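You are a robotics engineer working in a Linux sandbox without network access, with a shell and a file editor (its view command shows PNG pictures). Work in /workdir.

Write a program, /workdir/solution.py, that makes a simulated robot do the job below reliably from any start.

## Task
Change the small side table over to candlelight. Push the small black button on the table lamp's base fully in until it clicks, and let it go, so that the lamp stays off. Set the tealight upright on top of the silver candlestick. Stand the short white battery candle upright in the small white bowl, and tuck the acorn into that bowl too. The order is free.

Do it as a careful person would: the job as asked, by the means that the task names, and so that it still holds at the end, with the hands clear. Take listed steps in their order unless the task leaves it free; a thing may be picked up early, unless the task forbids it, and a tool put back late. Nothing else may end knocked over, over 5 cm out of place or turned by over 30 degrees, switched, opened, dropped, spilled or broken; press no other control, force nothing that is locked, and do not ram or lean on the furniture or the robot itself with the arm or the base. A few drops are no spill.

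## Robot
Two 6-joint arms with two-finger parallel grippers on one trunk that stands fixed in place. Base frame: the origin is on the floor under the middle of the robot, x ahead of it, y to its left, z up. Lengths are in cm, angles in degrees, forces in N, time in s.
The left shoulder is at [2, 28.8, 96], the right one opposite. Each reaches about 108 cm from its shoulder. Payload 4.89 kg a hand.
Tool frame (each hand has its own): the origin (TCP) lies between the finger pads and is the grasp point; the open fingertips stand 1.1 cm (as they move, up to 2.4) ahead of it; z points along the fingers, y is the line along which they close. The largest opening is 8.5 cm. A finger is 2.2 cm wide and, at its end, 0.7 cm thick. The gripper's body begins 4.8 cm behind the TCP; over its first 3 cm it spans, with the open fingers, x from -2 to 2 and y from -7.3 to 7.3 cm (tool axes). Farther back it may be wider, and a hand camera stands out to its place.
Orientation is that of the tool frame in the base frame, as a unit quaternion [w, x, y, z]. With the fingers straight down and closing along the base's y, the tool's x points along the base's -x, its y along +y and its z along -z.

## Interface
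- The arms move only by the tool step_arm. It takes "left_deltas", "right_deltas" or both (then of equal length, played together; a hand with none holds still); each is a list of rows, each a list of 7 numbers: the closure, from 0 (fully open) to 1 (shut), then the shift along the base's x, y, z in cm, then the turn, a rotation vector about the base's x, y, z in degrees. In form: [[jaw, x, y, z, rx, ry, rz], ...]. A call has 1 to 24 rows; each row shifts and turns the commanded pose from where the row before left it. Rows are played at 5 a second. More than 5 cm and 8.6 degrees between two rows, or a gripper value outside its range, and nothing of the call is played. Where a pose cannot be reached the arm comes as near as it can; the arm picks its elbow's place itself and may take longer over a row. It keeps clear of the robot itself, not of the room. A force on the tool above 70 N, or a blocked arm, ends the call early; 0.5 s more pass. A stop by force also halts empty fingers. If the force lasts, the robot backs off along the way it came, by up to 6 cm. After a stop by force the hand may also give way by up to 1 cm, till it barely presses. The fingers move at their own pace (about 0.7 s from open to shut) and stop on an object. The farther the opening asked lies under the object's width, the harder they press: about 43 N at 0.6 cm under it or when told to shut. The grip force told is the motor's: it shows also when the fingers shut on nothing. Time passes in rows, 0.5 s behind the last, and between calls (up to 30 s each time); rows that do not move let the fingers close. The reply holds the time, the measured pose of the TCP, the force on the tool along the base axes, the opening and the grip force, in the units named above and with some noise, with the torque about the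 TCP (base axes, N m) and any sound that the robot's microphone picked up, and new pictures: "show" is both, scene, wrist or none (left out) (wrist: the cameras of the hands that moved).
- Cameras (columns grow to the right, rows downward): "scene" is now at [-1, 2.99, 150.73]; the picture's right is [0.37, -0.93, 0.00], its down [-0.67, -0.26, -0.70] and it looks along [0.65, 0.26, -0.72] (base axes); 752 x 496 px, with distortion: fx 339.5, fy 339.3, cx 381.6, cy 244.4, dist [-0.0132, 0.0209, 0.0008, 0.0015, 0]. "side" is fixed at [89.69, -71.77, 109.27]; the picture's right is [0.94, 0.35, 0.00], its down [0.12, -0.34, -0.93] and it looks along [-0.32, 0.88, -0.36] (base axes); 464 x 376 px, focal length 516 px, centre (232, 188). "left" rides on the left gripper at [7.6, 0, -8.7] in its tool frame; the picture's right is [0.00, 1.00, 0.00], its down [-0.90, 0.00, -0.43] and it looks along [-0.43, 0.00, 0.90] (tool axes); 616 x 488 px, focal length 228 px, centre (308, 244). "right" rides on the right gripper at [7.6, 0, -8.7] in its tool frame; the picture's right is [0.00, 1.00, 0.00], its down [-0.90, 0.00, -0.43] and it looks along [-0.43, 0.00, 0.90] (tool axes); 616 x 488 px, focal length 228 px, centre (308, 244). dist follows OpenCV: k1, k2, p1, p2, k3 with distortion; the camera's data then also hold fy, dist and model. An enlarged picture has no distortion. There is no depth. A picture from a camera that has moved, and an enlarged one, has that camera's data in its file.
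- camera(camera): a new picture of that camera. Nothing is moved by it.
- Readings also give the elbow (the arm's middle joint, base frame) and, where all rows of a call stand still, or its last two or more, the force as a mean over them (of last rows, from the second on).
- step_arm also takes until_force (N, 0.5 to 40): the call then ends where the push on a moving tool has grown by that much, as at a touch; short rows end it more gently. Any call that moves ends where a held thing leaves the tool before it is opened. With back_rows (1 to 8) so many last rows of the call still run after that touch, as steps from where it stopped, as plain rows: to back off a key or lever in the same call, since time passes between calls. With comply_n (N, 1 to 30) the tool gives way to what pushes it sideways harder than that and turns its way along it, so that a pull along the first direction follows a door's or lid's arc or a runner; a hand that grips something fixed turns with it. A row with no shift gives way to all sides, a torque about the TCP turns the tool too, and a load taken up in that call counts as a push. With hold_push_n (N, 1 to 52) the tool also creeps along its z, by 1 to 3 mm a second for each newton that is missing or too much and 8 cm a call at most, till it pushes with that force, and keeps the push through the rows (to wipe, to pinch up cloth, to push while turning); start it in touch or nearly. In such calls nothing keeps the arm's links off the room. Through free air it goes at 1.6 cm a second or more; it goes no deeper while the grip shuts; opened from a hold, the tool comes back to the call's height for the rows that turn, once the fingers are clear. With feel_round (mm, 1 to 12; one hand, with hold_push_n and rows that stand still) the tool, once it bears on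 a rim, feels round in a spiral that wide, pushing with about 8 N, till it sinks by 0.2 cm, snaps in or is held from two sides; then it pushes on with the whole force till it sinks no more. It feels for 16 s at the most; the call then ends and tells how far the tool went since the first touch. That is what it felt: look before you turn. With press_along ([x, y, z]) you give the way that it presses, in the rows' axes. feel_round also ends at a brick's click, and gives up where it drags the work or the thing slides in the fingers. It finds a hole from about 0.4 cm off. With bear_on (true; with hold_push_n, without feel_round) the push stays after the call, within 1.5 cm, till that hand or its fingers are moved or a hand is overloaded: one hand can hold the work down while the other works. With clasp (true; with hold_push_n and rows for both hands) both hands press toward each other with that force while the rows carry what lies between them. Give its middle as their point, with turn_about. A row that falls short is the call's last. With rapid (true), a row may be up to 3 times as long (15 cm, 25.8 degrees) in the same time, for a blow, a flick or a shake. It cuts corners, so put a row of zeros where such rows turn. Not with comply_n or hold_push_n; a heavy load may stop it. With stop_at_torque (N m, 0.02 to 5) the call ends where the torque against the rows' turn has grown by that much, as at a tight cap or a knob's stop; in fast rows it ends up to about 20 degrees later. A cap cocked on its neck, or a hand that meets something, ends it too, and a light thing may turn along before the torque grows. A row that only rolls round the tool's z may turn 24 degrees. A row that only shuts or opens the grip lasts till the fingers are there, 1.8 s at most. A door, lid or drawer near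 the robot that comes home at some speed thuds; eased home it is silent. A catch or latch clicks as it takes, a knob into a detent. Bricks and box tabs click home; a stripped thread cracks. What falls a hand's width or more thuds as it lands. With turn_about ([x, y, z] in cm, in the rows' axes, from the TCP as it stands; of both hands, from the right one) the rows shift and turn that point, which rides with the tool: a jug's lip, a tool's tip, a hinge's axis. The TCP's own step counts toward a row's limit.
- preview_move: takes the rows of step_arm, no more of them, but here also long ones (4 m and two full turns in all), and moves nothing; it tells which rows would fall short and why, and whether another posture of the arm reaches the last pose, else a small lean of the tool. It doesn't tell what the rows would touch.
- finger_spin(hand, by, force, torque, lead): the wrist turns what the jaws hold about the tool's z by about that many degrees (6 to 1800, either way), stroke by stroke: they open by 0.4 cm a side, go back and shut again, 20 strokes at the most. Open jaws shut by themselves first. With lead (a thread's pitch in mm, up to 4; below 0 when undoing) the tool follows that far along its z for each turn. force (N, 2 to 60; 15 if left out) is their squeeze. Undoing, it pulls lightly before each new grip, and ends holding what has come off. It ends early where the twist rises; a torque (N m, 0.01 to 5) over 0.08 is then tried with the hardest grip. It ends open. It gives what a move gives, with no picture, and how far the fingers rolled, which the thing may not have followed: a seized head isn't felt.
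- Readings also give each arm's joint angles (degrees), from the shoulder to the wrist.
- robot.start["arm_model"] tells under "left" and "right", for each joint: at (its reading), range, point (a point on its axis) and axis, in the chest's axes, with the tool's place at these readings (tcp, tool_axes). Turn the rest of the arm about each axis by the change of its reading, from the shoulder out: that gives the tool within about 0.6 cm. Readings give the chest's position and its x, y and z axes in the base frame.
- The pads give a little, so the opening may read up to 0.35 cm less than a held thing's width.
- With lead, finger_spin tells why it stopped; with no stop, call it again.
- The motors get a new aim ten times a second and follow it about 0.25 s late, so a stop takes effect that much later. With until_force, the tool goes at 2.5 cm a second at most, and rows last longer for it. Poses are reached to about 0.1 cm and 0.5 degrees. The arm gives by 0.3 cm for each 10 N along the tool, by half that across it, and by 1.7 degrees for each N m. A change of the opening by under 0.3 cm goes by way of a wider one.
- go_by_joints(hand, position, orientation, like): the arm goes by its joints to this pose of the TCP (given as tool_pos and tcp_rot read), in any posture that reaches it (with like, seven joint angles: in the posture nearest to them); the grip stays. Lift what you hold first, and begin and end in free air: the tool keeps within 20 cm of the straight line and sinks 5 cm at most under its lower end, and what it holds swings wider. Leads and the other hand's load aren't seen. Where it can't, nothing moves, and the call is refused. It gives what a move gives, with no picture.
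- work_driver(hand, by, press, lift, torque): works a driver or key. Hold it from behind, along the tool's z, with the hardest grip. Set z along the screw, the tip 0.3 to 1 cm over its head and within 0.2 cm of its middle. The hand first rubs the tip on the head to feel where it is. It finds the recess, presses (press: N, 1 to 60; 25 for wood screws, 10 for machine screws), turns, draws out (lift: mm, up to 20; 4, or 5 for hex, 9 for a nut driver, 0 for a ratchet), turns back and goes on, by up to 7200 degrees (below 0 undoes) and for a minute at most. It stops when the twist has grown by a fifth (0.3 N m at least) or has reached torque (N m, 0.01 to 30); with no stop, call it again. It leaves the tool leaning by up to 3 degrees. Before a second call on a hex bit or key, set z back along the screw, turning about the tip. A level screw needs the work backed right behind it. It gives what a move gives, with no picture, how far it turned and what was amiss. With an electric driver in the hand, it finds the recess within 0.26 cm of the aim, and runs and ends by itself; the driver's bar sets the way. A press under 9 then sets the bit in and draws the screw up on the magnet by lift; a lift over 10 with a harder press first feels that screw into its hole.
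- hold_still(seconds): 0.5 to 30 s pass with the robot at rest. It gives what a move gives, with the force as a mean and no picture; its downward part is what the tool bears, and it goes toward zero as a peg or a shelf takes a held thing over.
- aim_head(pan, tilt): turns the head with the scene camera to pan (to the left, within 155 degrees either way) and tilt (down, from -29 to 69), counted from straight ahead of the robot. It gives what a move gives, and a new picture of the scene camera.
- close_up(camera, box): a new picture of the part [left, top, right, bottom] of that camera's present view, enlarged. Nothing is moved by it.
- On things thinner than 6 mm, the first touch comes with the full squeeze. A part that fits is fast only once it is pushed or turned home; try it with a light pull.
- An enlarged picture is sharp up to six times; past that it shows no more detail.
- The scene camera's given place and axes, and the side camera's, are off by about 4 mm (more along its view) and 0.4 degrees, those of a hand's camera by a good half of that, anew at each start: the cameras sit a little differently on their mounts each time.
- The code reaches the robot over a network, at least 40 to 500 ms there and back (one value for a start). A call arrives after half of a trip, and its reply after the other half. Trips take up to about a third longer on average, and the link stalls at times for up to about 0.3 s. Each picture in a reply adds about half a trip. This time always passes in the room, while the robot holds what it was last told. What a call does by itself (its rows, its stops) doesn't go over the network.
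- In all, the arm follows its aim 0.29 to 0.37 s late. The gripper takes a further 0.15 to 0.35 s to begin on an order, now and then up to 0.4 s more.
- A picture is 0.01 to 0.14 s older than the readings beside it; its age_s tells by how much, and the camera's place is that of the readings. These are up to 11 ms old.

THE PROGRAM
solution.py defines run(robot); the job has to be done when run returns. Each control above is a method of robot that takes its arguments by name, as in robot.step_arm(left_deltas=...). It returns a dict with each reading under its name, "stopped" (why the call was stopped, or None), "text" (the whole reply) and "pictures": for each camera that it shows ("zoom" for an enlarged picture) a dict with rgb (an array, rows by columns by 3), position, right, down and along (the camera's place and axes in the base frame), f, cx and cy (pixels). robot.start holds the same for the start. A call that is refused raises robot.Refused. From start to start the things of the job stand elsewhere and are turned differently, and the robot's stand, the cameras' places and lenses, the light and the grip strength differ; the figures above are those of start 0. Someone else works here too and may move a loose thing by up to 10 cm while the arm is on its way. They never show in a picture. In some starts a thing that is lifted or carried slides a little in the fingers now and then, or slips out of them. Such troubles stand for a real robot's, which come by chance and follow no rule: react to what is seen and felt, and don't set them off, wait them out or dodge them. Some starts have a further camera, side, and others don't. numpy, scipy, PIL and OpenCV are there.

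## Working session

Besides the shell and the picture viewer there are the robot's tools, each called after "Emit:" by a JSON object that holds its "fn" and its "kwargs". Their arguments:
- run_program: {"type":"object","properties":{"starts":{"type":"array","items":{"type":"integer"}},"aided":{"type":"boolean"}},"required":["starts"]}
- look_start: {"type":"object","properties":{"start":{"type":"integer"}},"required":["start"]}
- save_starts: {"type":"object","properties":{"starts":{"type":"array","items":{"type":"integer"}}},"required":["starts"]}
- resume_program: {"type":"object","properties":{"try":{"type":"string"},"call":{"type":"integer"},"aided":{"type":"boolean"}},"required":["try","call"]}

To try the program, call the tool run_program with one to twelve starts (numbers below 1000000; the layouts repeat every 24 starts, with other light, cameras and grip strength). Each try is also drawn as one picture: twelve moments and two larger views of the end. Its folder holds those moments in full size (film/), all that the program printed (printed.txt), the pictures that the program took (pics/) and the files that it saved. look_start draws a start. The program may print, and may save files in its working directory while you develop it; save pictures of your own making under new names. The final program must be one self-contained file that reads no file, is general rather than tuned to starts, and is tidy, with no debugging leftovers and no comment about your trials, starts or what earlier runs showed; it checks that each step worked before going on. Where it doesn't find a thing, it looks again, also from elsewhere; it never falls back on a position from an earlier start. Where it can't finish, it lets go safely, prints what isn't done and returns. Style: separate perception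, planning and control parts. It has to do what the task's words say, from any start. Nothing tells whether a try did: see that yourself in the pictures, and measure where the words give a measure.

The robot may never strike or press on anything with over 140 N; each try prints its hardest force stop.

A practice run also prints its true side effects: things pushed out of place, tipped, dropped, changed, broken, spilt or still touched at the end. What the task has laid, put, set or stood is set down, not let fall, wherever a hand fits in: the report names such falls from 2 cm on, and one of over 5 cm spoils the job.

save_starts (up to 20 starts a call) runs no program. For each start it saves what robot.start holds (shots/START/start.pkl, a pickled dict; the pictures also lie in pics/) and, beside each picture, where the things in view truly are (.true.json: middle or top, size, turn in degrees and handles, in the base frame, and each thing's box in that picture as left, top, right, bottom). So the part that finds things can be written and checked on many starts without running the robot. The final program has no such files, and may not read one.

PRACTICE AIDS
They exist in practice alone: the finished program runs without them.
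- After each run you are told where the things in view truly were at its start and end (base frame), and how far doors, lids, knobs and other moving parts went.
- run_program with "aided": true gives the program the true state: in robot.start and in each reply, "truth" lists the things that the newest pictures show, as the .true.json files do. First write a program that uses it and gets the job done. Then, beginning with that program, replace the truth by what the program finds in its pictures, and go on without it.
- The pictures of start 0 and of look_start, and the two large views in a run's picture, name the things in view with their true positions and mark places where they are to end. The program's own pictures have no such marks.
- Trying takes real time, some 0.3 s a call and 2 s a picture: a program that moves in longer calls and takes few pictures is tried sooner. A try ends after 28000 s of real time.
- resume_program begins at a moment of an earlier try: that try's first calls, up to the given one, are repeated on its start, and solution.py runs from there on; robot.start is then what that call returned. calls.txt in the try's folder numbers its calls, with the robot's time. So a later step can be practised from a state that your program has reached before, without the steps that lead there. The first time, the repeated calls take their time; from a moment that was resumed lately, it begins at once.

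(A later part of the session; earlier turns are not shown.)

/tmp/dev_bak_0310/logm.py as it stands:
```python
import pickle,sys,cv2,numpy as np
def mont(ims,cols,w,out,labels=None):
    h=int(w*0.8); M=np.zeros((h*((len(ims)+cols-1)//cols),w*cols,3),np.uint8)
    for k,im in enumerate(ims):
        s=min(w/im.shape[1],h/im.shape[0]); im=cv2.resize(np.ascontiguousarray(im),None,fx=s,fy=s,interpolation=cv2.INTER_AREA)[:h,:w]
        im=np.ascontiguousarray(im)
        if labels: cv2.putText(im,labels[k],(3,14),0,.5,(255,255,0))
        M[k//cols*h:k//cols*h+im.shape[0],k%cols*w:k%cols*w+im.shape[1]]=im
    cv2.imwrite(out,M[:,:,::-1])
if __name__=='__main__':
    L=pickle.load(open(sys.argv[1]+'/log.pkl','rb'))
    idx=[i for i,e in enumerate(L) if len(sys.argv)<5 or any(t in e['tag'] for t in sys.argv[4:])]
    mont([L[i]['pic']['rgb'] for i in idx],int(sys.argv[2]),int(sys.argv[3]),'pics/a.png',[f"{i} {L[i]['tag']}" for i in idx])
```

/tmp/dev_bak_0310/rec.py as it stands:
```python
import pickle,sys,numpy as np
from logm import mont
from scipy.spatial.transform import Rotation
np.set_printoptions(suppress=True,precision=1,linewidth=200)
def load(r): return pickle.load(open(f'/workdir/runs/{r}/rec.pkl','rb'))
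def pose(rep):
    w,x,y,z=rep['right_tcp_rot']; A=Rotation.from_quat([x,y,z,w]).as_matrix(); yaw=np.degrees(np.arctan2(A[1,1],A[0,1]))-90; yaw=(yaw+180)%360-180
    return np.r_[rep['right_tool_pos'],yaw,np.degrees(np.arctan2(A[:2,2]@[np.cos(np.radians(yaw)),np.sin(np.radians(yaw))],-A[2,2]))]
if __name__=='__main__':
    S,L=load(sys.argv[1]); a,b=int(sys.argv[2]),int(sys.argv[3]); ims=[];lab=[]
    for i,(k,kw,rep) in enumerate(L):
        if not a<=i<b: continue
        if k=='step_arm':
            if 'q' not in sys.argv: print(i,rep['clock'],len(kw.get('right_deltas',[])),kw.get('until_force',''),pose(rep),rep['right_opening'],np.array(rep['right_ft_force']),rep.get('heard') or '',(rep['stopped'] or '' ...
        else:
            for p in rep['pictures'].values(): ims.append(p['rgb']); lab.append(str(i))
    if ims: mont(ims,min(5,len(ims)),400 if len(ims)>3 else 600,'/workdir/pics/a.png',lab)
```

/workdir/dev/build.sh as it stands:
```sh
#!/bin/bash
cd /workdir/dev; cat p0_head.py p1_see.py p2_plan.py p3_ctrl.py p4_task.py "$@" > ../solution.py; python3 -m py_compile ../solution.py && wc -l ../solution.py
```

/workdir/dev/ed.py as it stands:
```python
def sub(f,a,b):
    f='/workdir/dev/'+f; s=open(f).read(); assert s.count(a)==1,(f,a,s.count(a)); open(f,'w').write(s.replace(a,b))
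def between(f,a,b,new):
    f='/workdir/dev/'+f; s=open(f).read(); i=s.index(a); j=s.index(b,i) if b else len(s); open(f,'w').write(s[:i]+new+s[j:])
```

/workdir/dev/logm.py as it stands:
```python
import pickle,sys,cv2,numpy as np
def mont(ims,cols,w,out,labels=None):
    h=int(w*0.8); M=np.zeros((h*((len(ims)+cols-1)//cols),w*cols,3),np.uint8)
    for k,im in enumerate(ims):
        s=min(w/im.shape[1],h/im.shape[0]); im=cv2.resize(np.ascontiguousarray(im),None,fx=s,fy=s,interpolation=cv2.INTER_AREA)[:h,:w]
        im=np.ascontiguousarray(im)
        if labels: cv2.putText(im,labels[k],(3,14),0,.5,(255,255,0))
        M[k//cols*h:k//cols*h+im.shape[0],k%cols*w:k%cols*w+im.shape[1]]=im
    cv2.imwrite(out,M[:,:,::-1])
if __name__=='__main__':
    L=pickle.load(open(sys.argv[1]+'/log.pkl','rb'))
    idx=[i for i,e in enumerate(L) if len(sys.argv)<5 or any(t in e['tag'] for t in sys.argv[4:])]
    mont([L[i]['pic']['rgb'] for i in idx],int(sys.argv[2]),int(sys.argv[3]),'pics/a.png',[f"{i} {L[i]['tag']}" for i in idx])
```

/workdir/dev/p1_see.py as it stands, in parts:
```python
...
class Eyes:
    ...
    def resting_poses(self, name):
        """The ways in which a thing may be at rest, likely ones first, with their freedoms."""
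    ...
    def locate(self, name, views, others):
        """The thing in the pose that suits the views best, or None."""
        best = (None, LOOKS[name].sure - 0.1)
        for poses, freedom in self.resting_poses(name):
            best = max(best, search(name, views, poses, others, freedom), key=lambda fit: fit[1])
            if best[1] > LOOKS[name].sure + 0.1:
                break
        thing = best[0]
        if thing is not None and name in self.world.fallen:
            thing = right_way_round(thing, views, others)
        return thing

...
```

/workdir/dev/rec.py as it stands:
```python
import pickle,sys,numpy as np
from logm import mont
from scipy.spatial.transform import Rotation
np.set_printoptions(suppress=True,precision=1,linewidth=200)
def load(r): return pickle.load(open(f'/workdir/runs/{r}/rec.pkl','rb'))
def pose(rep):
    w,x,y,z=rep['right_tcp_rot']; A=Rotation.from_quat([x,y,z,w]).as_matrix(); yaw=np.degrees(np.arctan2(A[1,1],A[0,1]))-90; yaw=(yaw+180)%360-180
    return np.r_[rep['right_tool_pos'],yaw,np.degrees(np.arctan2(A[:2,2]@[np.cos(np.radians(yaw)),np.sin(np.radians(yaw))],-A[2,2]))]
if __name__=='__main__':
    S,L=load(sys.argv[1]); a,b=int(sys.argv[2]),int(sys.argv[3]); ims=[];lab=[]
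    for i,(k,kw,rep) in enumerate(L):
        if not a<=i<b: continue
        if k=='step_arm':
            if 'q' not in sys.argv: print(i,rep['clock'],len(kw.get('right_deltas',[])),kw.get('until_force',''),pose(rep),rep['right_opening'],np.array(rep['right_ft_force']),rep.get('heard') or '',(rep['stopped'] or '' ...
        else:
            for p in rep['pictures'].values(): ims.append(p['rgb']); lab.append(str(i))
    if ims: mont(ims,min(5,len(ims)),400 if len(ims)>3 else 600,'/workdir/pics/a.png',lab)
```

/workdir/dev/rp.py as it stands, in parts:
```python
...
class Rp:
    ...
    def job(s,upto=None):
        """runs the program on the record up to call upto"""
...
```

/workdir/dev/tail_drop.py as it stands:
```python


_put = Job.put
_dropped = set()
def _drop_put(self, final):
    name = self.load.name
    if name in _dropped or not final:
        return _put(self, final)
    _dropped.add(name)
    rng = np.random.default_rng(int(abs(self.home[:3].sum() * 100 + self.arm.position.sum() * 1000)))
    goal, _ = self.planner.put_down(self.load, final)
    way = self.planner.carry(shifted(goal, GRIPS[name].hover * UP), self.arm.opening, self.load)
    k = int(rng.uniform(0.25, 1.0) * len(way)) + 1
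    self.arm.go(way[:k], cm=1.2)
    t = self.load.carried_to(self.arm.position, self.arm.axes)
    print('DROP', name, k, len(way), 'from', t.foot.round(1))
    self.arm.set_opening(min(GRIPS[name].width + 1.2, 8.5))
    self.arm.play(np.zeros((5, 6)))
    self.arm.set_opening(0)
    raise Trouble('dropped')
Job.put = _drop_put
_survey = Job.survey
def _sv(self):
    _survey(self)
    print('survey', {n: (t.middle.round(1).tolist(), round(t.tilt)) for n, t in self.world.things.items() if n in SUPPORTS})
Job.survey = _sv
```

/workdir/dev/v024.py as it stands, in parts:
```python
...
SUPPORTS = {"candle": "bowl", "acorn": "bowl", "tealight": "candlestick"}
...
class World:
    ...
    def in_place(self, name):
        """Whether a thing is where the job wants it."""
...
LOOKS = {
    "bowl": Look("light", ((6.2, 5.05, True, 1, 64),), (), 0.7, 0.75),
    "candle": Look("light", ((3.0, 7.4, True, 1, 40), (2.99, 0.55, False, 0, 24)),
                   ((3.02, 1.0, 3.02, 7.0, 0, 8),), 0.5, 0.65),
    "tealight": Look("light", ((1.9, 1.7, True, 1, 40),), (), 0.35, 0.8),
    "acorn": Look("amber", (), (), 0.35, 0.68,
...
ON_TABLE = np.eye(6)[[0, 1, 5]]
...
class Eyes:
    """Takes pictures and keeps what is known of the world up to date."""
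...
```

View /workdir/runs/024_start44/film.png

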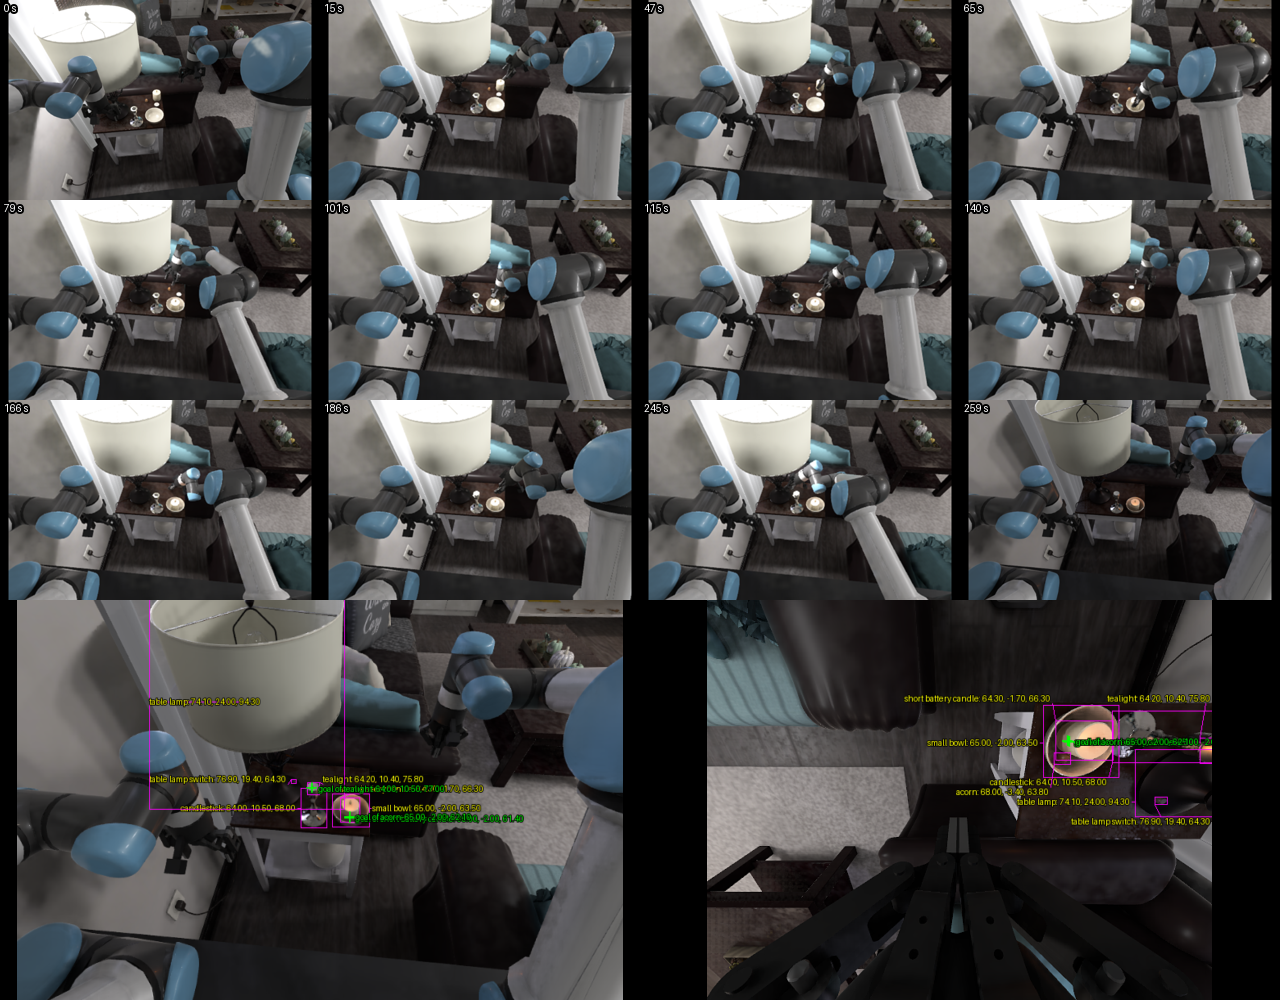

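```bash
cd /workdir/dev; nproc; cat > marg.py <<'E'
import os; os.environ['OMP_NUM_THREADS']='1'; os.environ['OPENBLAS_NUM_THREADS']='1'
from rp import *
import rp, lib
from multiprocessing import Pool
cv2.setNumThreads(1)
def one(r):
    out=[]; G=Eyes.locate.__globals__
    s0,c0,l0=G['search'],G['confirm'],Eyes.locate
    st=[]
    def search(name,*a,**k):
        t,q=s0(name,*a,**k); st.append(round(q,2)); return t,q
    def locate(self,name,views,others):
        st.clear(); t=l0(self,name,views,others); out.append(('\n  L ' if name=='bowl' else '')+f'{name[:7]}{st}'); return t
    def confirm(thing,views,others):
        s=G['refine'](thing,views,others,ON_TABLE,.5); q=G['quality'](s,views,others)
        if q<LOOKS[thing.name].sure: out.append(f'c:{thing.name[:7]}{q:.2f}')
        return c0(thing,views,others)
    G['search']=search; G['confirm']=confirm; Eyes.locate=locate
    R=Rp(r)
    try: R.job(len(R.L))
    except AssertionError as e: out.append('DIVERGED '+str(e))
    G['search']=s0; G['confirm']=c0; Eyes.locate=l0
    return r+' '+' '.join(out)
if __name__=='__main__':
    rs=[os.path.basename(p) for a in sys.argv[1:] for p in sorted(glob.glob('/workdir/runs/'+a))]
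    with Pool(os.cpu_count()) as p:
        for s in p.imap(one,rs): print(s,flush=True)
E
time timeout 570 python3 marg.py '024_*'
```

```text
2
024_start44 
  L bowl[0.98] lamp[0.66, 0.65] candles[0.69] candle[0.96] tealigh[0.99] acorn[0.9] c:candle0.64 c:candle0.44 c:candle0.61 c:tealigh0.24 
  L bowl[0.98] lamp[0.74] candles[0.67] candle[0.76] tealigh[0.17, 0.99] acorn[0.86] 
  L bowl[0.97] lamp[0.69, 0.66] candles[0.65, 0.65] candle[0.75] tealigh[0.84, 0.51, 0.84, 0.19] acorn[0.8]
024_start45 
  L bowl[0.97] lamp[0.68, 0.68] candles[0.67] candle[0.96] tealigh[0.97] acorn[0.88] c:candle0.60 
  L bowl[0.98] lamp[0.72] candles[0.73] candle[0.78] tealigh[0.87, 0.53, 0.87, 0.23] acorn[0.81]
024_start46 
  L bowl[0.98] lamp[0.72] candles[0.71] candle[0.96] tealigh[0.99] acorn[0.92] c:candle0.07 c:candle0.56 
  L bowl[0.98] lamp[0.74] candles[0.71] candle[0.82] tealigh[0.86, 0.48, 0.86, 0.31] acorn[0.89]
024_start47 
  L bowl[0.99] lamp[0.73] candles[0.75] candle[0.94] tealigh[0.98] acorn[0.92] c:candle0.62 
  L bowl[0.98] lamp[0.72] candles[0.68] candle[0.81] tealigh[0.81, 0.53, 0.81, 0.14] acorn[0.85]
024_start48 
  L bowl[0.99] lamp[0.64, 0.61] candles[0.67] candle[0.96] tealigh[0.99] acorn[0.91] c:candle0.61 
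  L bowl[0.98] lamp[0.71] candles[0.62, 0.62] candle[0.8] tealigh[0.86, 0.52, 0.86, 0.15] acorn[0.86]
024_start49 
  L bowl[0.98] lamp[0.7] candles[0.68] candle[0.93] tealigh[0.96] acorn[0.91] 
  L bowl[0.99] lamp[0.71] candles[0.7] candle[0.81] tealigh[0.83, 0.52, 0.83, 0.19] acorn[0.85]
024_start50 
  L bowl[0.98] lamp[0.67, 0.67] candles[0.71] candle[0.96] tealigh[0.99] acorn[0.89] c:candle0.53 
  L bowl[0.98] lamp[0.71] candles[0.68] candle[0.81] tealigh[0.84, 0.5, 0.84, 0.21] acorn[0.85]
024_start51 
  L bowl[0.98] lamp[0.67, 0.66] candles[0.69] candle[0.96] tealigh[0.95] acorn[0.91] c:candle0.50 c:tealigh0.77 
  L bowl[0.97] lamp[0.73] candles[0.71] candle[0.83] tealigh[0.8, 0.53, 0.81, 0.28] acorn[0.86]
024_start52 
  L bowl[0.96] lamp[0.71] candles[0.69] candle[0.94] tealigh[0.96] acorn[0.91] c:candle0.60 c:candle0.46 c:tealigh0.79 
  L bowl[0.98] lamp[0.74] candles[0.72] candle[0.77] tealigh[0.81, 0.5, 0.81, 0.26] acorn[0.85]
024_start53 
  L bowl[0.99] lamp[0.7, 0.66] candles[0.67] candle[0.96] tealigh[0.99] acorn[0.89] c:candles0.24 c:candle0.65 
  L bowl[0.97] lamp[0.7] candles[0.71] candle[0.79] tealigh[0.88, 0.52, 0.88, 0.36] acorn[0.8]
Trouble with the tealight: the tealight is not to be seen where it was
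real	7m30.180s
user	13m38.636s
sys	0m41.808s
```

```bash
cd /workdir/dev; cat > e3.py <<'E'
from ed import *
sub('p1_see.py','''        best = (None, LOOKS[name].sure - 0.1)
        for poses, freedom in self.resting_poses(name):
            best = max(best, search(name, views, poses, others, freedom), key=lambda fit: fit[1])
            if best[1] > LOOKS[name].sure + 0.1:
                break
''','''        sure = LOOKS[name].sure
        best = (None, sure - 0.1)
        may_lie = name in SUPPORTS and not self.world.in_place(name)
        for poses, freedom in self.resting_poses(name):
            best = max(best, search(name, views, poses, others, freedom), key=lambda fit: fit[1])
            if best[1] > sure + 0.1 * may_lie:
                break
''')
sub('tail_drop.py',"""round(t.tilt)) for n, t in self.world.things.items() if n in SUPPORTS})""","""round(t.tilt)) for n, t in self.world.things.items() if n in SUPPORTS},
          [(t['name'][:5], t['centre'], t.get('tilt')) for t in self.arm.reply.get('truth', []) if t['name'] in ('acorn', 'tealight', 'short battery candle')])""")
E
python3 e3.py; ./build.sh tail_dev.py tail_drop.py
```

```text
1586 ../solution.py
```

Emit:
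{"fn": "run_program", "kwargs": {"starts": [7,4,11,14,2,9], "aided": true}}

```text
start 7: the program ran to its end; ended at 344 s after 144 calls; force stops 1, the hardest at 70 N; side effects: none; picture: runs/025_start7/film.png
truly, at the start (base frame, cm): table lamp switch middle [76.9, 19.4, 64.3], slid to -0.0 (shut 0.0, open 0.3); tealight middle [75.6, -4.0, 61.8], turned 72.0 degrees; candlestick middle [64.0, 10.5, 68.0], turned 0.0 degrees; short battery candle middle [84.0, -5.0, 65.9], turned 0.0 degrees; acorn bowl top [65.0, -2.0, 61.4], turned 0.0 degrees; acorn middle [82.0, 3.0, 62.5], turned 0.0 degrees; small bowl middle [65.0, -2.0, 63.5], turned 0.0 degrees; table lamp middle [74.1, 24.0, 94.3], turned 0.0 degrees
truly, at the end (base frame, cm): table lamp switch middle [76.9, 19.4, 64.3], slid to -0.0 (shut 0.0, open 0.3); tealight middle [72.0, 1.5, 61.8], turned 70.0 degrees; candlestick middle [64.0, 10.5, 68.0], turned 0.0 degrees; short battery candle middle [64.3, -1.8, 66.3], turned 1.0 degrees; acorn bowl top [65.0, -2.0, 61.4], turned 0.0 degrees; acorn middle [67.8, -3.8, 63.9], turned -7.0 degrees; small bowl middle [65.0, -2.0, 63.5], turned 0.0 degrees; table lamp middle [74.1, 24.0, 94.3], turned 0.0 degrees
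truly, parts that move: table lamp switch slides from 0 (shut) to 3 (open) mm: -0 at the start, -0 to 2.8 on the way, -0 at the end
survey {'candle': ([83.9, -5.0, 65.9], 0), 'tealight': ([75.6, -4.0, 61.8], 0), 'acorn': ([82.0, 3.0, 62.5], 0)} [('teali', [75.6, -4.0, 61.8], 0), ('short', [84.0, -5.0, 65.9], 0), ('acorn', [82.0, 3.0, 62.5], 0)]
DROP candle 8 27 from [79.2 -0.7 64.4]
Trouble with the candle: dropped
survey {'tealight': ([75.6, -4.0, 61.8], 0), 'acorn': ([82.0, 3.0, 62.5], 0), 'candle': ([79.4, -0.5, 65.9], 0)} [('teali', [75.6, -4.0, 61.8], 0), ('short', [79.5, -0.5, 65.9], 0), ('acorn', [82.0, 3.0, 62.5], 0)]
DROP acorn 6 19 from [77.5  1.8 62.1]
Trouble with the acorn: dropped
survey {'tealight': ([75.6, -4.0, 61.8], 0), 'candle': ([64.4, -1.8, 66.3], 1), 'acorn': ([77.7, 2.2, 62.5], 0)} [('teali', [75.6, -4.0, 61.8], 0), ('short', [64.5, -1.8, 66.3], 0), ('acorn', [77.8, 2.1, 62.5], 0)]
DROP tealight 8 22 from [72.9  1.9 67.4]
Trouble with the tealight: dropped
survey {'candle': ([64.2, -1.8, 66.3], 1), 'acorn': ([67.9, -4.0, 63.3], 24), 'tealight': ([72.0, 1.5, 61.8], 0)} [('teali', [72.0, 1.5, 61.8], 0), ('short', [64.3, -1.8, 66.3], 0), ('acorn', [67.8, -3.8, 63.9], 22)]
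Trouble with the tealight: there is no way to grip the tealight
survey {'candle': ([64.3, -1.8, 66.3], 1), 'acorn': ([67.9, -4.0, 63.2], 28), 'tealight': ([71.9, 1.5, 61.8], 0)} [('teali', [72.0, 1.5, 61.8], 0), ('short', [64.3, -1.8, 66.3], 0), ('acorn', [67.8, -3.8, 63.9], 22)]
Trouble with the tealight: there is no way to grip the tealight
survey {'candle': ([64.3, -1.8, 66.3], 1), 'acorn': ([67.9, -4.0, 63.3], 24), 'tealight': ([72.0, 1.4, 61.8], 0)} [('teali', [72.0, 1.5, 61.8], 0), ('short', [64.3, -1.8, 66.3], 0), ('acorn', [67.8, -3.8, 63.9], 22)]
Not done: the tealight does not stand on the candlestick

start 4: the program ran to its end; ended at 442 s after 156 calls; force stops 0; side effects: tealight was dropped, not set down; picture: runs/025_start4/film.png
truly, at the start (base frame, cm): table lamp switch middle [76.9, 19.4, 64.3], slid to -0.0 (shut 0.0, open 0.3); tealight middle [75.5, -1.6, 61.8], turned -142.0 degrees; candlestick middle [64.0, 10.5, 68.0], turned 0.0 degrees; short battery candle middle [84.0, -5.0, 65.9], turned 0.0 degrees; acorn bowl top [65.0, -2.0, 61.4], turned 0.0 degrees; acorn middle [82.0, 3.0, 62.5], turned 0.0 degrees; small bowl middle [65.0, -2.0, 63.5], turned 0.0 degrees; table lamp middle [74.1, 24.0, 94.3], turned 0.0 degrees
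truly, at the end (base frame, cm): table lamp switch middle [76.9, 19.4, 64.3], slid to -0.0 (shut 0.0, open 0.3); tealight middle [70.5, 3.0, 61.8], turned 159.0 degrees; candlestick middle [64.0, 10.5, 68.0], turned 0.0 degrees; short battery candle middle [64.5, -1.9, 66.3], turned 40.0 degrees; acorn middle [68.2, -3.3, 64.0], turned 23.0 degrees; small bowl middle [65.0, -2.0, 63.5], turned 0.0 degrees; table lamp middle [74.1, 24.0, 94.3], turned 0.0 degrees
truly, parts that move: table lamp switch slides from 0 (shut) to 3 (open) mm: -0 at the start, -0 to 2.8 on the way, -0 at the end
survey {'candle': ([84.0, -5.0, 66.0], 0), 'tealight': ([75.5, -1.6, 61.9], 0), 'acorn': ([82.1, 3.0, 62.6], 0)} [('teali', [75.5, -1.6, 61.8], 0), ('short', [84.0, -5.0, 65.9], 0), ('acorn', [82.0, 3.0, 62.5], 0)]
DROP candle 14 40 from [86.   6.2 62.2]
Trouble with the candle: dropped
survey {'tealight': ([75.6, -1.6, 61.9], 0), 'acorn': ([82.1, 3.0, 62.6], 0), 'candle': ([84.3, -5.2, 66.0], 0)} [('teali', [75.5, -1.6, 61.8], 0), ('short', [84.2, -5.1, 65.9], 0), ('acorn', [82.0, 3.0, 62.5], 0)]
DROP acorn 5 19 from [78.4  3.2 62.2]
Trouble with the acorn: dropped
survey {'tealight': ([75.5, -1.6, 61.9], 0), 'candle': ([64.6, -1.9, 66.3], 0), 'acorn': ([82.7, 4.6, 62.6], 0)} [('teali', [75.5, -1.6, 61.8], 0), ('short', [64.5, -1.9, 66.3], 0), ('acorn', [82.5, 4.6, 62.5], 0)]
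DROP tealight 9 20 from [71.9  4.4 67.6]
Trouble with the tealight: dropped
survey {'candle': ([64.5, -1.9, 66.3], 0), 'acorn': ([68.5, -3.4, 63.4], 21), 'tealight': ([70.5, 3.0, 61.9], 0)} [('teali', [70.5, 3.0, 61.8], 0), ('short', [64.5, -1.9, 66.3], 0), ('acorn', [68.2, -3.3, 64.0], 21)]
Trouble with the tealight: there is no way to grip the tealight
survey {'candle': ([64.5, -1.9, 66.3], 1), 'acorn': ([68.5, -3.4, 63.5], 24), 'tealight': ([70.5, 3.0, 61.9], 0)} [('teali', [70.5, 3.0, 61.8], 0), ('short', [64.5, -1.9, 66.3], 0), ('acorn', [68.2, -3.3, 64.0], 21)]
Trouble with the tealight: there is no way to grip the tealight
survey {'candle': ([64.5, -1.9, 66.3], 0), 'acorn': ([68.5, -3.4, 63.5], 24), 'tealight': ([70.5, 3.0, 61.9], 0)} [('teali', [70.5, 3.0, 61.8], 0), ('short', [64.5, -1.9, 66.3], 0), ('acorn', [68.2, -3.3, 64.0], 21)]
Not done: the tealight does not stand on the candlestick

start 11: the program ran to its end; ended at 1104 s after 483 calls; force stops 0; side effects: tealight tipped; picture: runs/025_start11/film.png
truly, at the start (base frame, cm): table lamp switch middle [71.9, 19.4, 64.3], slid to -0.0 (shut 0.0, open 0.3); tealight middle [71.7, -4.4, 61.8], turned 99.0 degrees; candlestick middle [59.0, 10.5, 68.0], turned 0.0 degrees; short battery candle middle [79.0, -5.0, 65.9], turned 0.0 degrees; acorn bowl top [60.0, -2.0, 61.4], turned 0.0 degrees; acorn middle [77.0, 3.0, 62.5], turned 0.0 degrees; small bowl middle [60.0, -2.0, 63.5], turned 0.0 degrees; table lamp middle [69.1, 24.0, 94.3], turned 0.0 degrees
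truly, at the end (base frame, cm): table lamp switch middle [71.9, 19.4, 64.3], slid to -0.0 (shut 0.0, open 0.3); tealight middle [74.1, 3.5, 62.9], turned -130.0 degrees; candlestick middle [59.0, 10.5, 68.0], turned 0.0 degrees; short battery candle middle [59.2, -2.4, 66.3], turned 170.0 degrees; acorn bowl top [59.9, -2.6, 61.4], turned -20.0 degrees; acorn middle [85.2, 11.9, 61.9], turned -164.0 degrees; small bowl middle [59.9, -2.6, 63.5], turned -20.0 degrees; table lamp middle [69.1, 24.0, 94.3], turned 0.0 degrees
truly, parts that move: table lamp switch slides from 0 (shut) to 3 (open) mm: -0 at the start, -0 to 2.8 on the way, -0 at the end; slide switch under the short battery candle slides from 0 (shut) to 5 (open) mm: 5 at the start, 5 to 5 on the way, 5 at the end
with the tealight: there is no way to grip the tealight
survey {'acorn': ([85.1, 12.0, 62.0], 101), 'candle': ([75.2, 3.1, 63.9], 90), 'tealight': ([66.1, 6.7, 61.8], 180)} [('teali', [66.1, 6.6, 61.8], 180), ('short', [75.2, 3.0, 64.0], 90), ('acorn', [85.2, 11.9, 61.9], 97)]
Trouble with the acorn: the hand did not get round the acorn
survey {'acorn': ([85.1, 12.0, 62.0], 101), 'tealight': ([66.0, 6.7, 61.8], 180), 'candle': ([59.1, -2.3, 66.2], 0)} [('teali', [66.1, 6.6, 61.8], 180), ('short', [59.2, -2.4, 66.3], 0), ('acorn', [85.2, 11.9, 61.9], 97)]
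Trouble with the acorn: the hand did not get round the acorn
survey {'acorn': ([85.2, 12.0, 62.0], 101), 'tealight': ([66.1, 6.7, 61.8], 180), 'candle': ([59.1, -2.3, 66.2], 0)} [('teali', [66.1, 6.6, 61.8], 180), ('short', [59.2, -2.4, 66.3], 0), ('acorn', [85.2, 11.9, 61.9], 97)]
Trouble with the acorn: the hand did not get round the acorn
survey {'acorn': ([85.2, 12.0, 62.0], 101), 'tealight': ([66.1, 6.7, 61.8], 180), 'candle': ([59.1, -2.3, 66.2], 1)} [('teali', [66.1, 6.6, 61.8], 180), ('short', [59.2, -2.4, 66.3], 0), ('acorn', [85.2, 11.9, 61.9], 97)]
Trouble with the acorn: the hand did not get round the acorn
survey {'acorn': ([85.2, 12.1, 62.0], 101), 'tealight': ([66.1, 6.7, 61.8], 180), 'candle': ([59.1, -2.3, 66.2], 0)} [('teali', [66.1, 6.6, 61.8], 180), ('short', [59.2, -2.4, 66.3], 0), ('acorn', [85.2, 11.9, 61.9], 97)]
Trouble with the acorn: the hand did not get round the acorn
survey {'acorn': ([85.2, 12.1, 62.0], 101), 'tealight': ([66.1, 6.7, 61.8], 180), 'candle': ([59.1, -2.3, 66.2], 0)} [('teali', [66.1, 6.6, 61.8], 180), ('short', [59.2, -2.4, 66.3], 0), ('acorn', [85.2, 11.9, 61.9], 97)]
Trouble with the acorn: the hand did not get round the acorn
survey {'acorn': ([85.1, 12.1, 62.0], 101), 'tealight': ([66.0, 6.7, 61.8], 180), 'candle': ([59.1, -2.3, 66.2], 1)} [('teali', [66.1, 6.6, 61.8], 180), ('short', [59.2, -2.4, 66.3], 0), ('acorn', [85.2, 11.9, 61.9], 97)]
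Trouble with the tealight: the tealight is not to be seen where it was
survey {'acorn': ([85.2, 12.1, 62.0], 101), 'candle': ([59.1, -2.3, 66.2], 0)} [('teali', [74.1, 3.5, 62.9], 90), ('short', [59.2, -2.4, 66.3], 0), ('acorn', [85.2, 11.9, 61.9], 97)]
survey {'acorn': ([85.3, 12.1, 62.0], 101), 'candle': ([59.1, -2.3, 66.1], 1)} [('teali', [74.1, 3.5, 62.9], 90), ('short', [59.2, -2.4, 66.3], 0), ('acorn', [85.2, 11.9, 61.9], 97)]
Not done: the acorn is not in the bowl; the tealight does not stand on the candlestick

start 14: the program ran to its end; ended at 918 s after 305 calls; force stops 0; side effects: led short tipped; picture: runs/025_start14/film.png
truly, at the start (base frame, cm): table lamp switch middle [76.9, 19.4, 64.3], slid to -0.0 (shut 0.0, open 0.3); tealight middle [76.0, -2.0, 61.8], turned -22.0 degrees; candlestick middle [64.0, 10.5, 68.0], turned 0.0 degrees; short battery candle middle [84.0, -5.0, 65.9], turned 0.0 degrees; acorn bowl top [65.0, -2.0, 61.4], turned 0.0 degrees; acorn middle [82.0, 3.0, 62.5], turned 0.0 degrees; small bowl middle [65.0, -2.0, 63.5], turned 0.0 degrees; table lamp middle [74.1, 24.0, 94.3], turned 0.0 degrees
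truly, at the end (base frame, cm): table lamp switch middle [76.9, 19.4, 64.3], slid to -0.0 (shut 0.0, open 0.3); tealight middle [64.5, 10.8, 75.8], turned -33.0 degrees; candlestick middle [64.0, 10.5, 68.0], turned 0.0 degrees; short battery candle middle [83.5, -5.7, 64.0], turned -37.0 degrees; acorn bowl top [65.2, -2.5, 61.4], turned -6.0 degrees; acorn middle [82.0, 3.0, 62.5], turned 0.0 degrees; small bowl middle [65.2, -2.5, 63.5], turned -6.0 degrees; table lamp middle [74.1, 24.0, 94.3], turned 0.0 degrees
truly, parts that move: table lamp switch slides from 0 (shut) to 3 (open) mm: -0 at the start, -0 to 2.8 on the way, -0 at the end
0), ('short', [84.0, -5.0, 65.9], 0), ('acorn', [82.0, 3.0, 62.5], 0)]
DROP candle 36 39 from [66.9  0.1 68. ]
Trouble with the candle: dropped
survey {'tealight': ([75.9, -2.1, 62.0], 0), 'acorn': ([81.9, 2.9, 62.7], 0)} [('teali', [76.0, -2.0, 61.8], 0), ('short', [64.2, -3.8, 65.4], 75), ('acorn', [82.0, 3.0, 62.5], 0)]
DROP tealight 8 28 from [78.4  0.6 64. ]
Trouble with the tealight: dropped
survey {'acorn': ([81.9, 2.9, 62.7], 0), 'tealight': ([78.6, 1.2, 62.0], 0)} [('teali', [78.7, 1.3, 61.8], 0), ('short', [64.2, -3.8, 65.4], 75), ('acorn', [82.0, 3.0, 62.5], 0)]
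survey {'acorn': ([82.0, 2.9, 62.7], 0), 'tealight': ([64.5, 10.6, 76.0], 0), 'candle': ([64.2, -3.9, 65.5], 75)} [('teali', [64.5, 10.8, 75.8], 0), ('short', [64.2, -3.8, 65.4], 75), ('acorn', [82.0, 3.0, 62.5], 0)]
Trouble with the candle: the hand did not get round the candle
survey {'acorn': ([82.0, 2.9, 62.7], 0), 'tealight': ([64.3, 10.4, 76.0], 0), 'candle': ([83.5, -5.7, 64.0], 90)} [('teali', [64.5, 10.8, 75.8], 0), ('short', [83.5, -5.7, 64.0], 90), ('acorn', [82.0, 3.0, 62.5], 0)]
Trouble with the candle: the hand did not get round the candle
survey {'acorn': ([82.0, 2.9, 62.7], 0), 'tealight': ([64.5, 10.2, 76.0], 0), 'candle': ([83.5, -5.8, 64.0], 90)} [('teali', [64.5, 10.8, 75.8], 0), ('short', [83.5, -5.7, 64.0], 90), ('acorn', [82.0, 3.0, 62.5], 0)]
Trouble with the candle: the hand did not get round the candle
survey {'acorn': ([81.9, 2.9, 62.7], 0), 'tealight': ([64.5, 10.2, 76.0], 0), 'candle': ([83.5, -5.7, 64.0], 90)} [('teali', [64.5, 10.8, 75.8], 0), ('short', [83.5, -5.7, 64.0], 90), ('acorn', [82.0, 3.0, 62.5], 0)]
Trouble with the candle: the candle is not to be seen where it was
survey {'acorn': ([81.9, 2.9, 62.7], 0), 'tealight': ([64.5, 10.2, 76.0], 0), 'candle': ([83.5, -5.7, 64.0], 90)} [('teali', [64.5, 10.8, 75.8], 0), ('short', [83.5, -5.7, 64.0], 90), ('acorn', [82.0, 3.0, 62.5], 0)]
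Trouble with the candle: the candle is not to be seen where it was
survey {'acorn': ([81.9, 2.9, 62.7], 0), 'tealight': ([64.5, 10.1, 76.0], 0), 'candle': ([83.5, -5.8, 64.0], 90)} [('teali', [64.5, 10.8, 75.8], 0), ('short', [83.5, -5.7, 64.0], 90), ('acorn', [82.0, 3.0, 62.5], 0)]
survey {'acorn': ([82.0, 2.9, 62.7], 0), 'tealight': ([64.4, 10.2, 76.0], 0), 'candle': ([83.5, -5.7, 64.0], 90)} [('teali', [64.5, 10.8, 75.8], 0), ('short', [83.5, -5.7, 64.0], 90), ('acorn', [82.0, 3.0, 62.5], 0)]
Not done: the candle does not stand in the bowl; the acorn is not in the bowl

start 2: the program ran to its end; ended at 470 s after 157 calls; force stops 0; side effects: led short tipped; led short was dropped, not set down; picture: runs/025_start2/film.png
truly, at the start (base frame, cm): table lamp switch middle [76.9, 19.4, 64.3], slid to -0.0 (shut 0.0, open 0.3); tealight middle [76.5, -1.7, 61.8], turned 65.0 degrees; candlestick middle [64.0, 10.5, 68.0], turned 0.0 degrees; short battery candle middle [84.0, -5.0, 65.9], turned 0.0 degrees; acorn bowl top [65.0, -2.0, 61.4], turned 0.0 degrees; acorn middle [82.0, 3.0, 62.5], turned 0.0 degrees; small bowl middle [65.0, -2.0, 63.5], turned 0.0 degrees; table lamp middle [74.1, 24.0, 94.3], turned 0.0 degrees
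truly, at the end (base frame, cm): table lamp switch middle [76.9, 19.4, 64.3], slid to -0.0 (shut 0.0, open 0.3); tealight middle [64.2, 10.4, 75.8], turned 76.0 degrees; candlestick middle [64.0, 10.5, 68.0], turned 0.0 degrees; short battery candle middle [79.6, 6.6, 64.0], turned 95.0 degrees; acorn bowl top [65.0, -2.0, 61.4], turned 0.0 degrees; acorn middle [82.0, 3.0, 62.5], turned 0.0 degrees; small bowl middle [65.0, -2.0, 63.5], turned 0.0 degrees; table lamp middle [74.1, 24.0, 94.3], turned 0.0 degrees
truly, parts that move: table lamp switch slides from 0 (shut) to 3 (open) mm: -0 at the start, -0 to 2.8 on the way, -0 at the end; slide switch under the short battery candle slides from 0 (shut) to 5 (open) mm: 5 at the start, 5 to 5 on the way, 5 at the end
survey {'candle': ([84.0, -5.0, 66.0], 0), 'tealight': ([76.6, -1.7, 61.9], 0), 'acorn': ([82.1, 3.0, 62.6], 0)} [('teali', [76.5, -1.7, 61.8], 0), ('short', [84.0, -5.0, 65.9], 0), ('acorn', [82.0, 3.0, 62.5], 0)]
DROP candle 29 37 from [70.4  3.5 68. ]
Trouble with the candle: dropped
survey {'tealight': ([76.6, -1.7, 61.9], 0), 'acorn': ([82.2, 3.0, 62.6], 0), 'candle': ([79.6, 6.6, 64.1], 90)} [('teali', [76.5, -1.7, 61.8], 0), ('short', [79.6, 6.6, 64.0], 90), ('acorn', [82.0, 3.0, 62.5], 0)]
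Trouble with the candle: the candle is not to be seen where it was
survey {'tealight': ([76.6, -1.7, 61.9], 0), 'acorn': ([82.1, 3.1, 62.6], 0), 'candle': ([79.6, 6.6, 64.1], 90)} [('teali', [76.5, -1.7, 61.8], 0), ('short', [79.6, 6.6, 64.0], 90), ('acorn', [82.0, 3.0, 62.5], 0)]
Trouble with the candle: the candle is not to be seen where it was
survey {'tealight': ([76.6, -1.7, 61.9], 0), 'acorn': ([82.1, 3.1, 62.6], 0), 'candle': ([79.6, 6.6, 64.1], 90)} [('teali', [76.5, -1.7, 61.8], 0), ('short', [79.6, 6.6, 64.0], 90), ('acorn', [82.0, 3.0, 62.5], 0)]
Trouble with the candle: there is no way to grip the candle
DROP tealight 9 20 from [72.   4.3 67.5]
Trouble with the tealight: dropped
survey {'acorn': ([82.1, 3.1, 62.6], 0), 'candle': ([79.6, 6.6, 64.1], 90), 'tealight': ([72.7, 4.1, 61.9], 0)} [('teali', [72.6, 4.1, 61.8], 0), ('short', [79.6, 6.6, 64.0], 90), ('acorn', [82.0, 3.0, 62.5], 0)]
survey {'acorn': ([82.1, 3.1, 62.6], 0), 'candle': ([79.6, 6.6, 64.1], 90), 'tealight': ([64.4, 10.4, 75.9], 0)} [('teali', [64.2, 10.4, 75.8], 0), ('short', [79.6, 6.6, 64.0], 90), ('acorn', [82.0, 3.0, 62.5], 0)]
Trouble with the candle: there is no way to grip the candle
survey {'acorn': ([82.1, 3.1, 62.6], 0), 'candle': ([79.6, 6.6, 64.1], 90), 'tealight': ([64.4, 10.4, 75.9], 0)} [('teali', [64.2, 10.4, 75.8], 0), ('short', [79.6, 6.6, 64.0], 90), ('acorn', [82.0, 3.0, 62.5], 0)]
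Not done: the candle does not stand in the bowl; the acorn is not in the bowl

start 9: the program ran to its end; ended at 324 s after 143 calls; force stops 0; side effects: acorn was dropped, not set down; acorn was let fall 8 cm into its place; picture: runs/025_start9/film.png
truly, at the start (base frame, cm): table lamp switch middle [71.9, 19.4, 64.3], slid to -0.0 (shut 0.0, open 0.3); tealight middle [70.5, -6.0, 61.8], turned 0.0 degrees; candlestick middle [59.0, 10.5, 68.0], turned 0.0 degrees; short battery candle middle [79.0, -5.0, 65.9], turned 0.0 degrees; acorn bowl top [60.0, -2.0, 61.4], turned 0.0 degrees; acorn middle [70.2, -1.1, 62.5], turned 77.0 degrees; small bowl middle [60.0, -2.0, 63.5], turned 0.0 degrees; table lamp middle [69.1, 24.0, 94.3], turned 0.0 degrees
truly, at the end (base frame, cm): table lamp switch middle [71.9, 19.4, 64.3], slid to -0.0 (shut 0.0, open 0.3); tealight middle [58.9, 10.6, 75.8], turned -36.0 degrees; candlestick middle [59.0, 10.5, 68.0], turned 0.0 degrees; short battery candle middle [59.5, -1.7, 66.3], turned 42.0 degrees; acorn bowl top [60.0, -2.0, 61.4], turned 0.0 degrees; acorn middle [62.2, -4.7, 63.9], turned 68.0 degrees; small bowl middle [60.0, -2.0, 63.5], turned 0.0 degrees; table lamp middle [69.1, 24.0, 94.3], turned 0.0 degrees
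truly, parts that move: table lamp switch slides from 0 (shut) to 3 (open) mm: -0 at the start, -0 to 2.8 on the way, -0 at the end
survey {'candle': ([79.0, -5.0, 66.0], 0), 'tealight': ([70.5, -6.0, 61.9], 0), 'acorn': ([70.3, -1.1, 62.6], 0)} [('teali', [70.5, -6.0, 61.8], 0), ('short', [79.0, -5.0, 65.9], 0), ('acorn', [70.2, -1.1, 62.5], 0)]
DROP candle 12 28 from [72.8  3.2 62.2]
Trouble with the candle: dropped
survey {'tealight': ([70.5, -6.0, 61.9], 0), 'acorn': ([70.2, -1.1, 62.6], 0), 'candle': ([77.7, 3.6, 66.1], 0)} [('teali', [70.5, -6.0, 61.8], 0), ('short', [77.7, 3.6, 65.9], 0), ('acorn', [70.2, -1.1, 62.5], 0)]
DROP acorn 13 13 from [62.4 -5.  70.5]
Trouble with the acorn: dropped
survey {'tealight': ([70.5, -6.0, 61.9], 0), 'candle': ([59.6, -1.7, 66.3], 0), 'acorn': ([62.3, -4.9, 63.4], 26)} [('teali', [70.5, -6.0, 61.8], 0), ('short', [59.5, -1.7, 66.3], 0), ('acorn', [62.2, -4.7, 63.9], 12)]
DROP tealight 22 24 from [60.5  9.4 76.8]
Trouble with the tealight: dropped
survey {'candle': ([59.6, -1.7, 66.3], 0), 'acorn': ([62.3, -4.9, 63.3], 24), 'tealight': ([60.5, 9.4, 75.9], 0)} [('teali', [60.5, 9.4, 75.8], 0), ('short', [59.5, -1.7, 66.3], 0), ('acorn', [62.2, -4.7, 63.9], 12)]
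survey {'candle': ([59.6, -1.7, 66.3], 0), 'acorn': ([62.3, -4.9, 63.4], 19), 'tealight': ([58.9, 10.5, 75.9], 0)} [('teali', [58.9, 10.6, 75.8], 0), ('short', [59.5, -1.7, 66.3], 0), ('acorn', [62.2, -4.7, 63.9], 12)]
The job is done.
```

```bash
cd /workdir; python3 dev/rec.py 025_start7 0 200 | grep -n -i -B4 -A3 "70 N\|above\|blocked" | cut -c1-220; grep -v " check \| lower" runs/025_start7/trace.txt
```

```text
41-58 159.9 7  [ 77.7   1.7  65.1 -47.5 -17.2] 2.34 [-0.4 -0.2  0.4]  
42-59 161.8 4  [ 77.7   1.7  65.1 -47.5 -17.2] 3.5 [-0.2  0.4 -0.1]  
43-60 163.6 5  [ 77.7   1.7  65.1 -47.5 -17.2] 3.5 [0.2 1.2 0.1]  
44-61 165.5 4  [ 77.7   1.7  65.2 -47.5 -17.2] 1.87 [-0.3  1.2  0.9]  
45:62 166.8 6  [ 78.2   1.8  66.3 -48.8 -17.4] 0.0 [ 0.2 -1.7 14.1]  stopped in row 3 (right hand): the force on the tool passed its limit at 70 N (the reading
46-63 169.5 4  [ 78.2   1.7  66.3 -48.8 -17.4] 2.9 [ 0.3 -0.2  0.1]  
47-64 170.9 3  [ 77.9   1.8  74.3 -48.8 -17.2] 2.9 [0.  0.2 0.4]  
48-65 176.5 24  [68.3 -5.2 84.3 79.  29.7] 2.9 [-0.2  0.6 -0.1]  
1-3 find_table [] -> None cpu 10.8
11-11 map_table  -> [] cpu 4.9
3-11 survey [] -> None cpu 7.5
11-11 pick_up [] -> (array([83.94, -4.98, 66.97, 70.  , 20.  ]), 8.5, True) cpu 2.0
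11-19 pick ['candle'] -> True cpu 2.4
19-23 put [True] -> Trouble('dropped') cpu 0.7
23-25 let_go [] -> None cpu 0.0
34-34 map_table  -> [] cpu 35.8
25-34 survey [] -> None cpu 38.7
34-34 pick_up [] -> (array([79.43, -0.47, 66.97, 70.  , 20.  ]), 8.5, True) cpu 1.8
34-42 pick ['candle'] -> True cpu 2.2
42-49 put [True] -> None cpu 1.0
49-50 check_placed ['candle'] -> None cpu 0.2
50-50 pick_up [] -> (array([ 82.17,   2.82,  63.95, -50.  , -20.  ]), 4.5, True) cpu 0.7
50-58 pick ['acorn'] -> True cpu 1.5
58-62 put [True] -> Trouble('dropped') cpu 0.3
62-63 put [] -> Trouble('the arm was stopped: stopped in row 3 (right hand): the force on the tool passed its limit at 70 N (the readings are from after the stop); th cpu 0.2
62-65 let_go [] -> None cpu 0.2
74-74 map_table  -> [] cpu 2.8
65-74 survey [] -> None cpu 4.9
74-74 pick_up [] -> (array([ 77.98,   2.01,  63.95, -30.  , -20.  ]), 4.5, True) cpu 0.7
74-80 pick ['acorn'] -> True cpu 1.1
80-86 put [True] -> None cpu 0.6
86-89 check_placed ['acorn'] -> None cpu 0.3
89-89 pick_up [] -> (array([ 75.77,  -4.59,  63.81, 110.  ,  36.  ]), 5.8, True) cpu 0.6
89-96 pick ['tealight'] -> True cpu 0.9
96-100 put [True] -> Trouble('dropped') cpu 0.3
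100-102 let_go [] -> None cpu 0.0
113-113 map_table  -> [] cpu 4.5
102-113 survey [] -> None cpu 7.1
113-113 pick_up [] -> OutOfReach('there is no way to grip the tealight') cpu 0.8
113-113 pick ['tealight'] -> OutOfReach('there is no way to grip the tealight') cpu 0.8
123-123 map_table  -> [] cpu 3.3
113-123 survey [] -> None cpu 5.9
123-123 pick_up [] -> OutOfReach('there is no way to grip the tealight') cpu 0.9
123-123 pick ['tealight'] -> OutOfReach('there is no way to grip the tealight') cpu 0.9
133-133 map_table  -> [] cpu 3.2
123-133 survey [] -> None cpu 5.6
133-134 shade_brightness [] -> 248.0 cpu 0.0
134-142 press_button [] -> None cpu 0.6
142-143 shade_brightness [] -> 88.33333333333333 cpu 0.0
143-143 let_go [] -> None cpu 0.0
```

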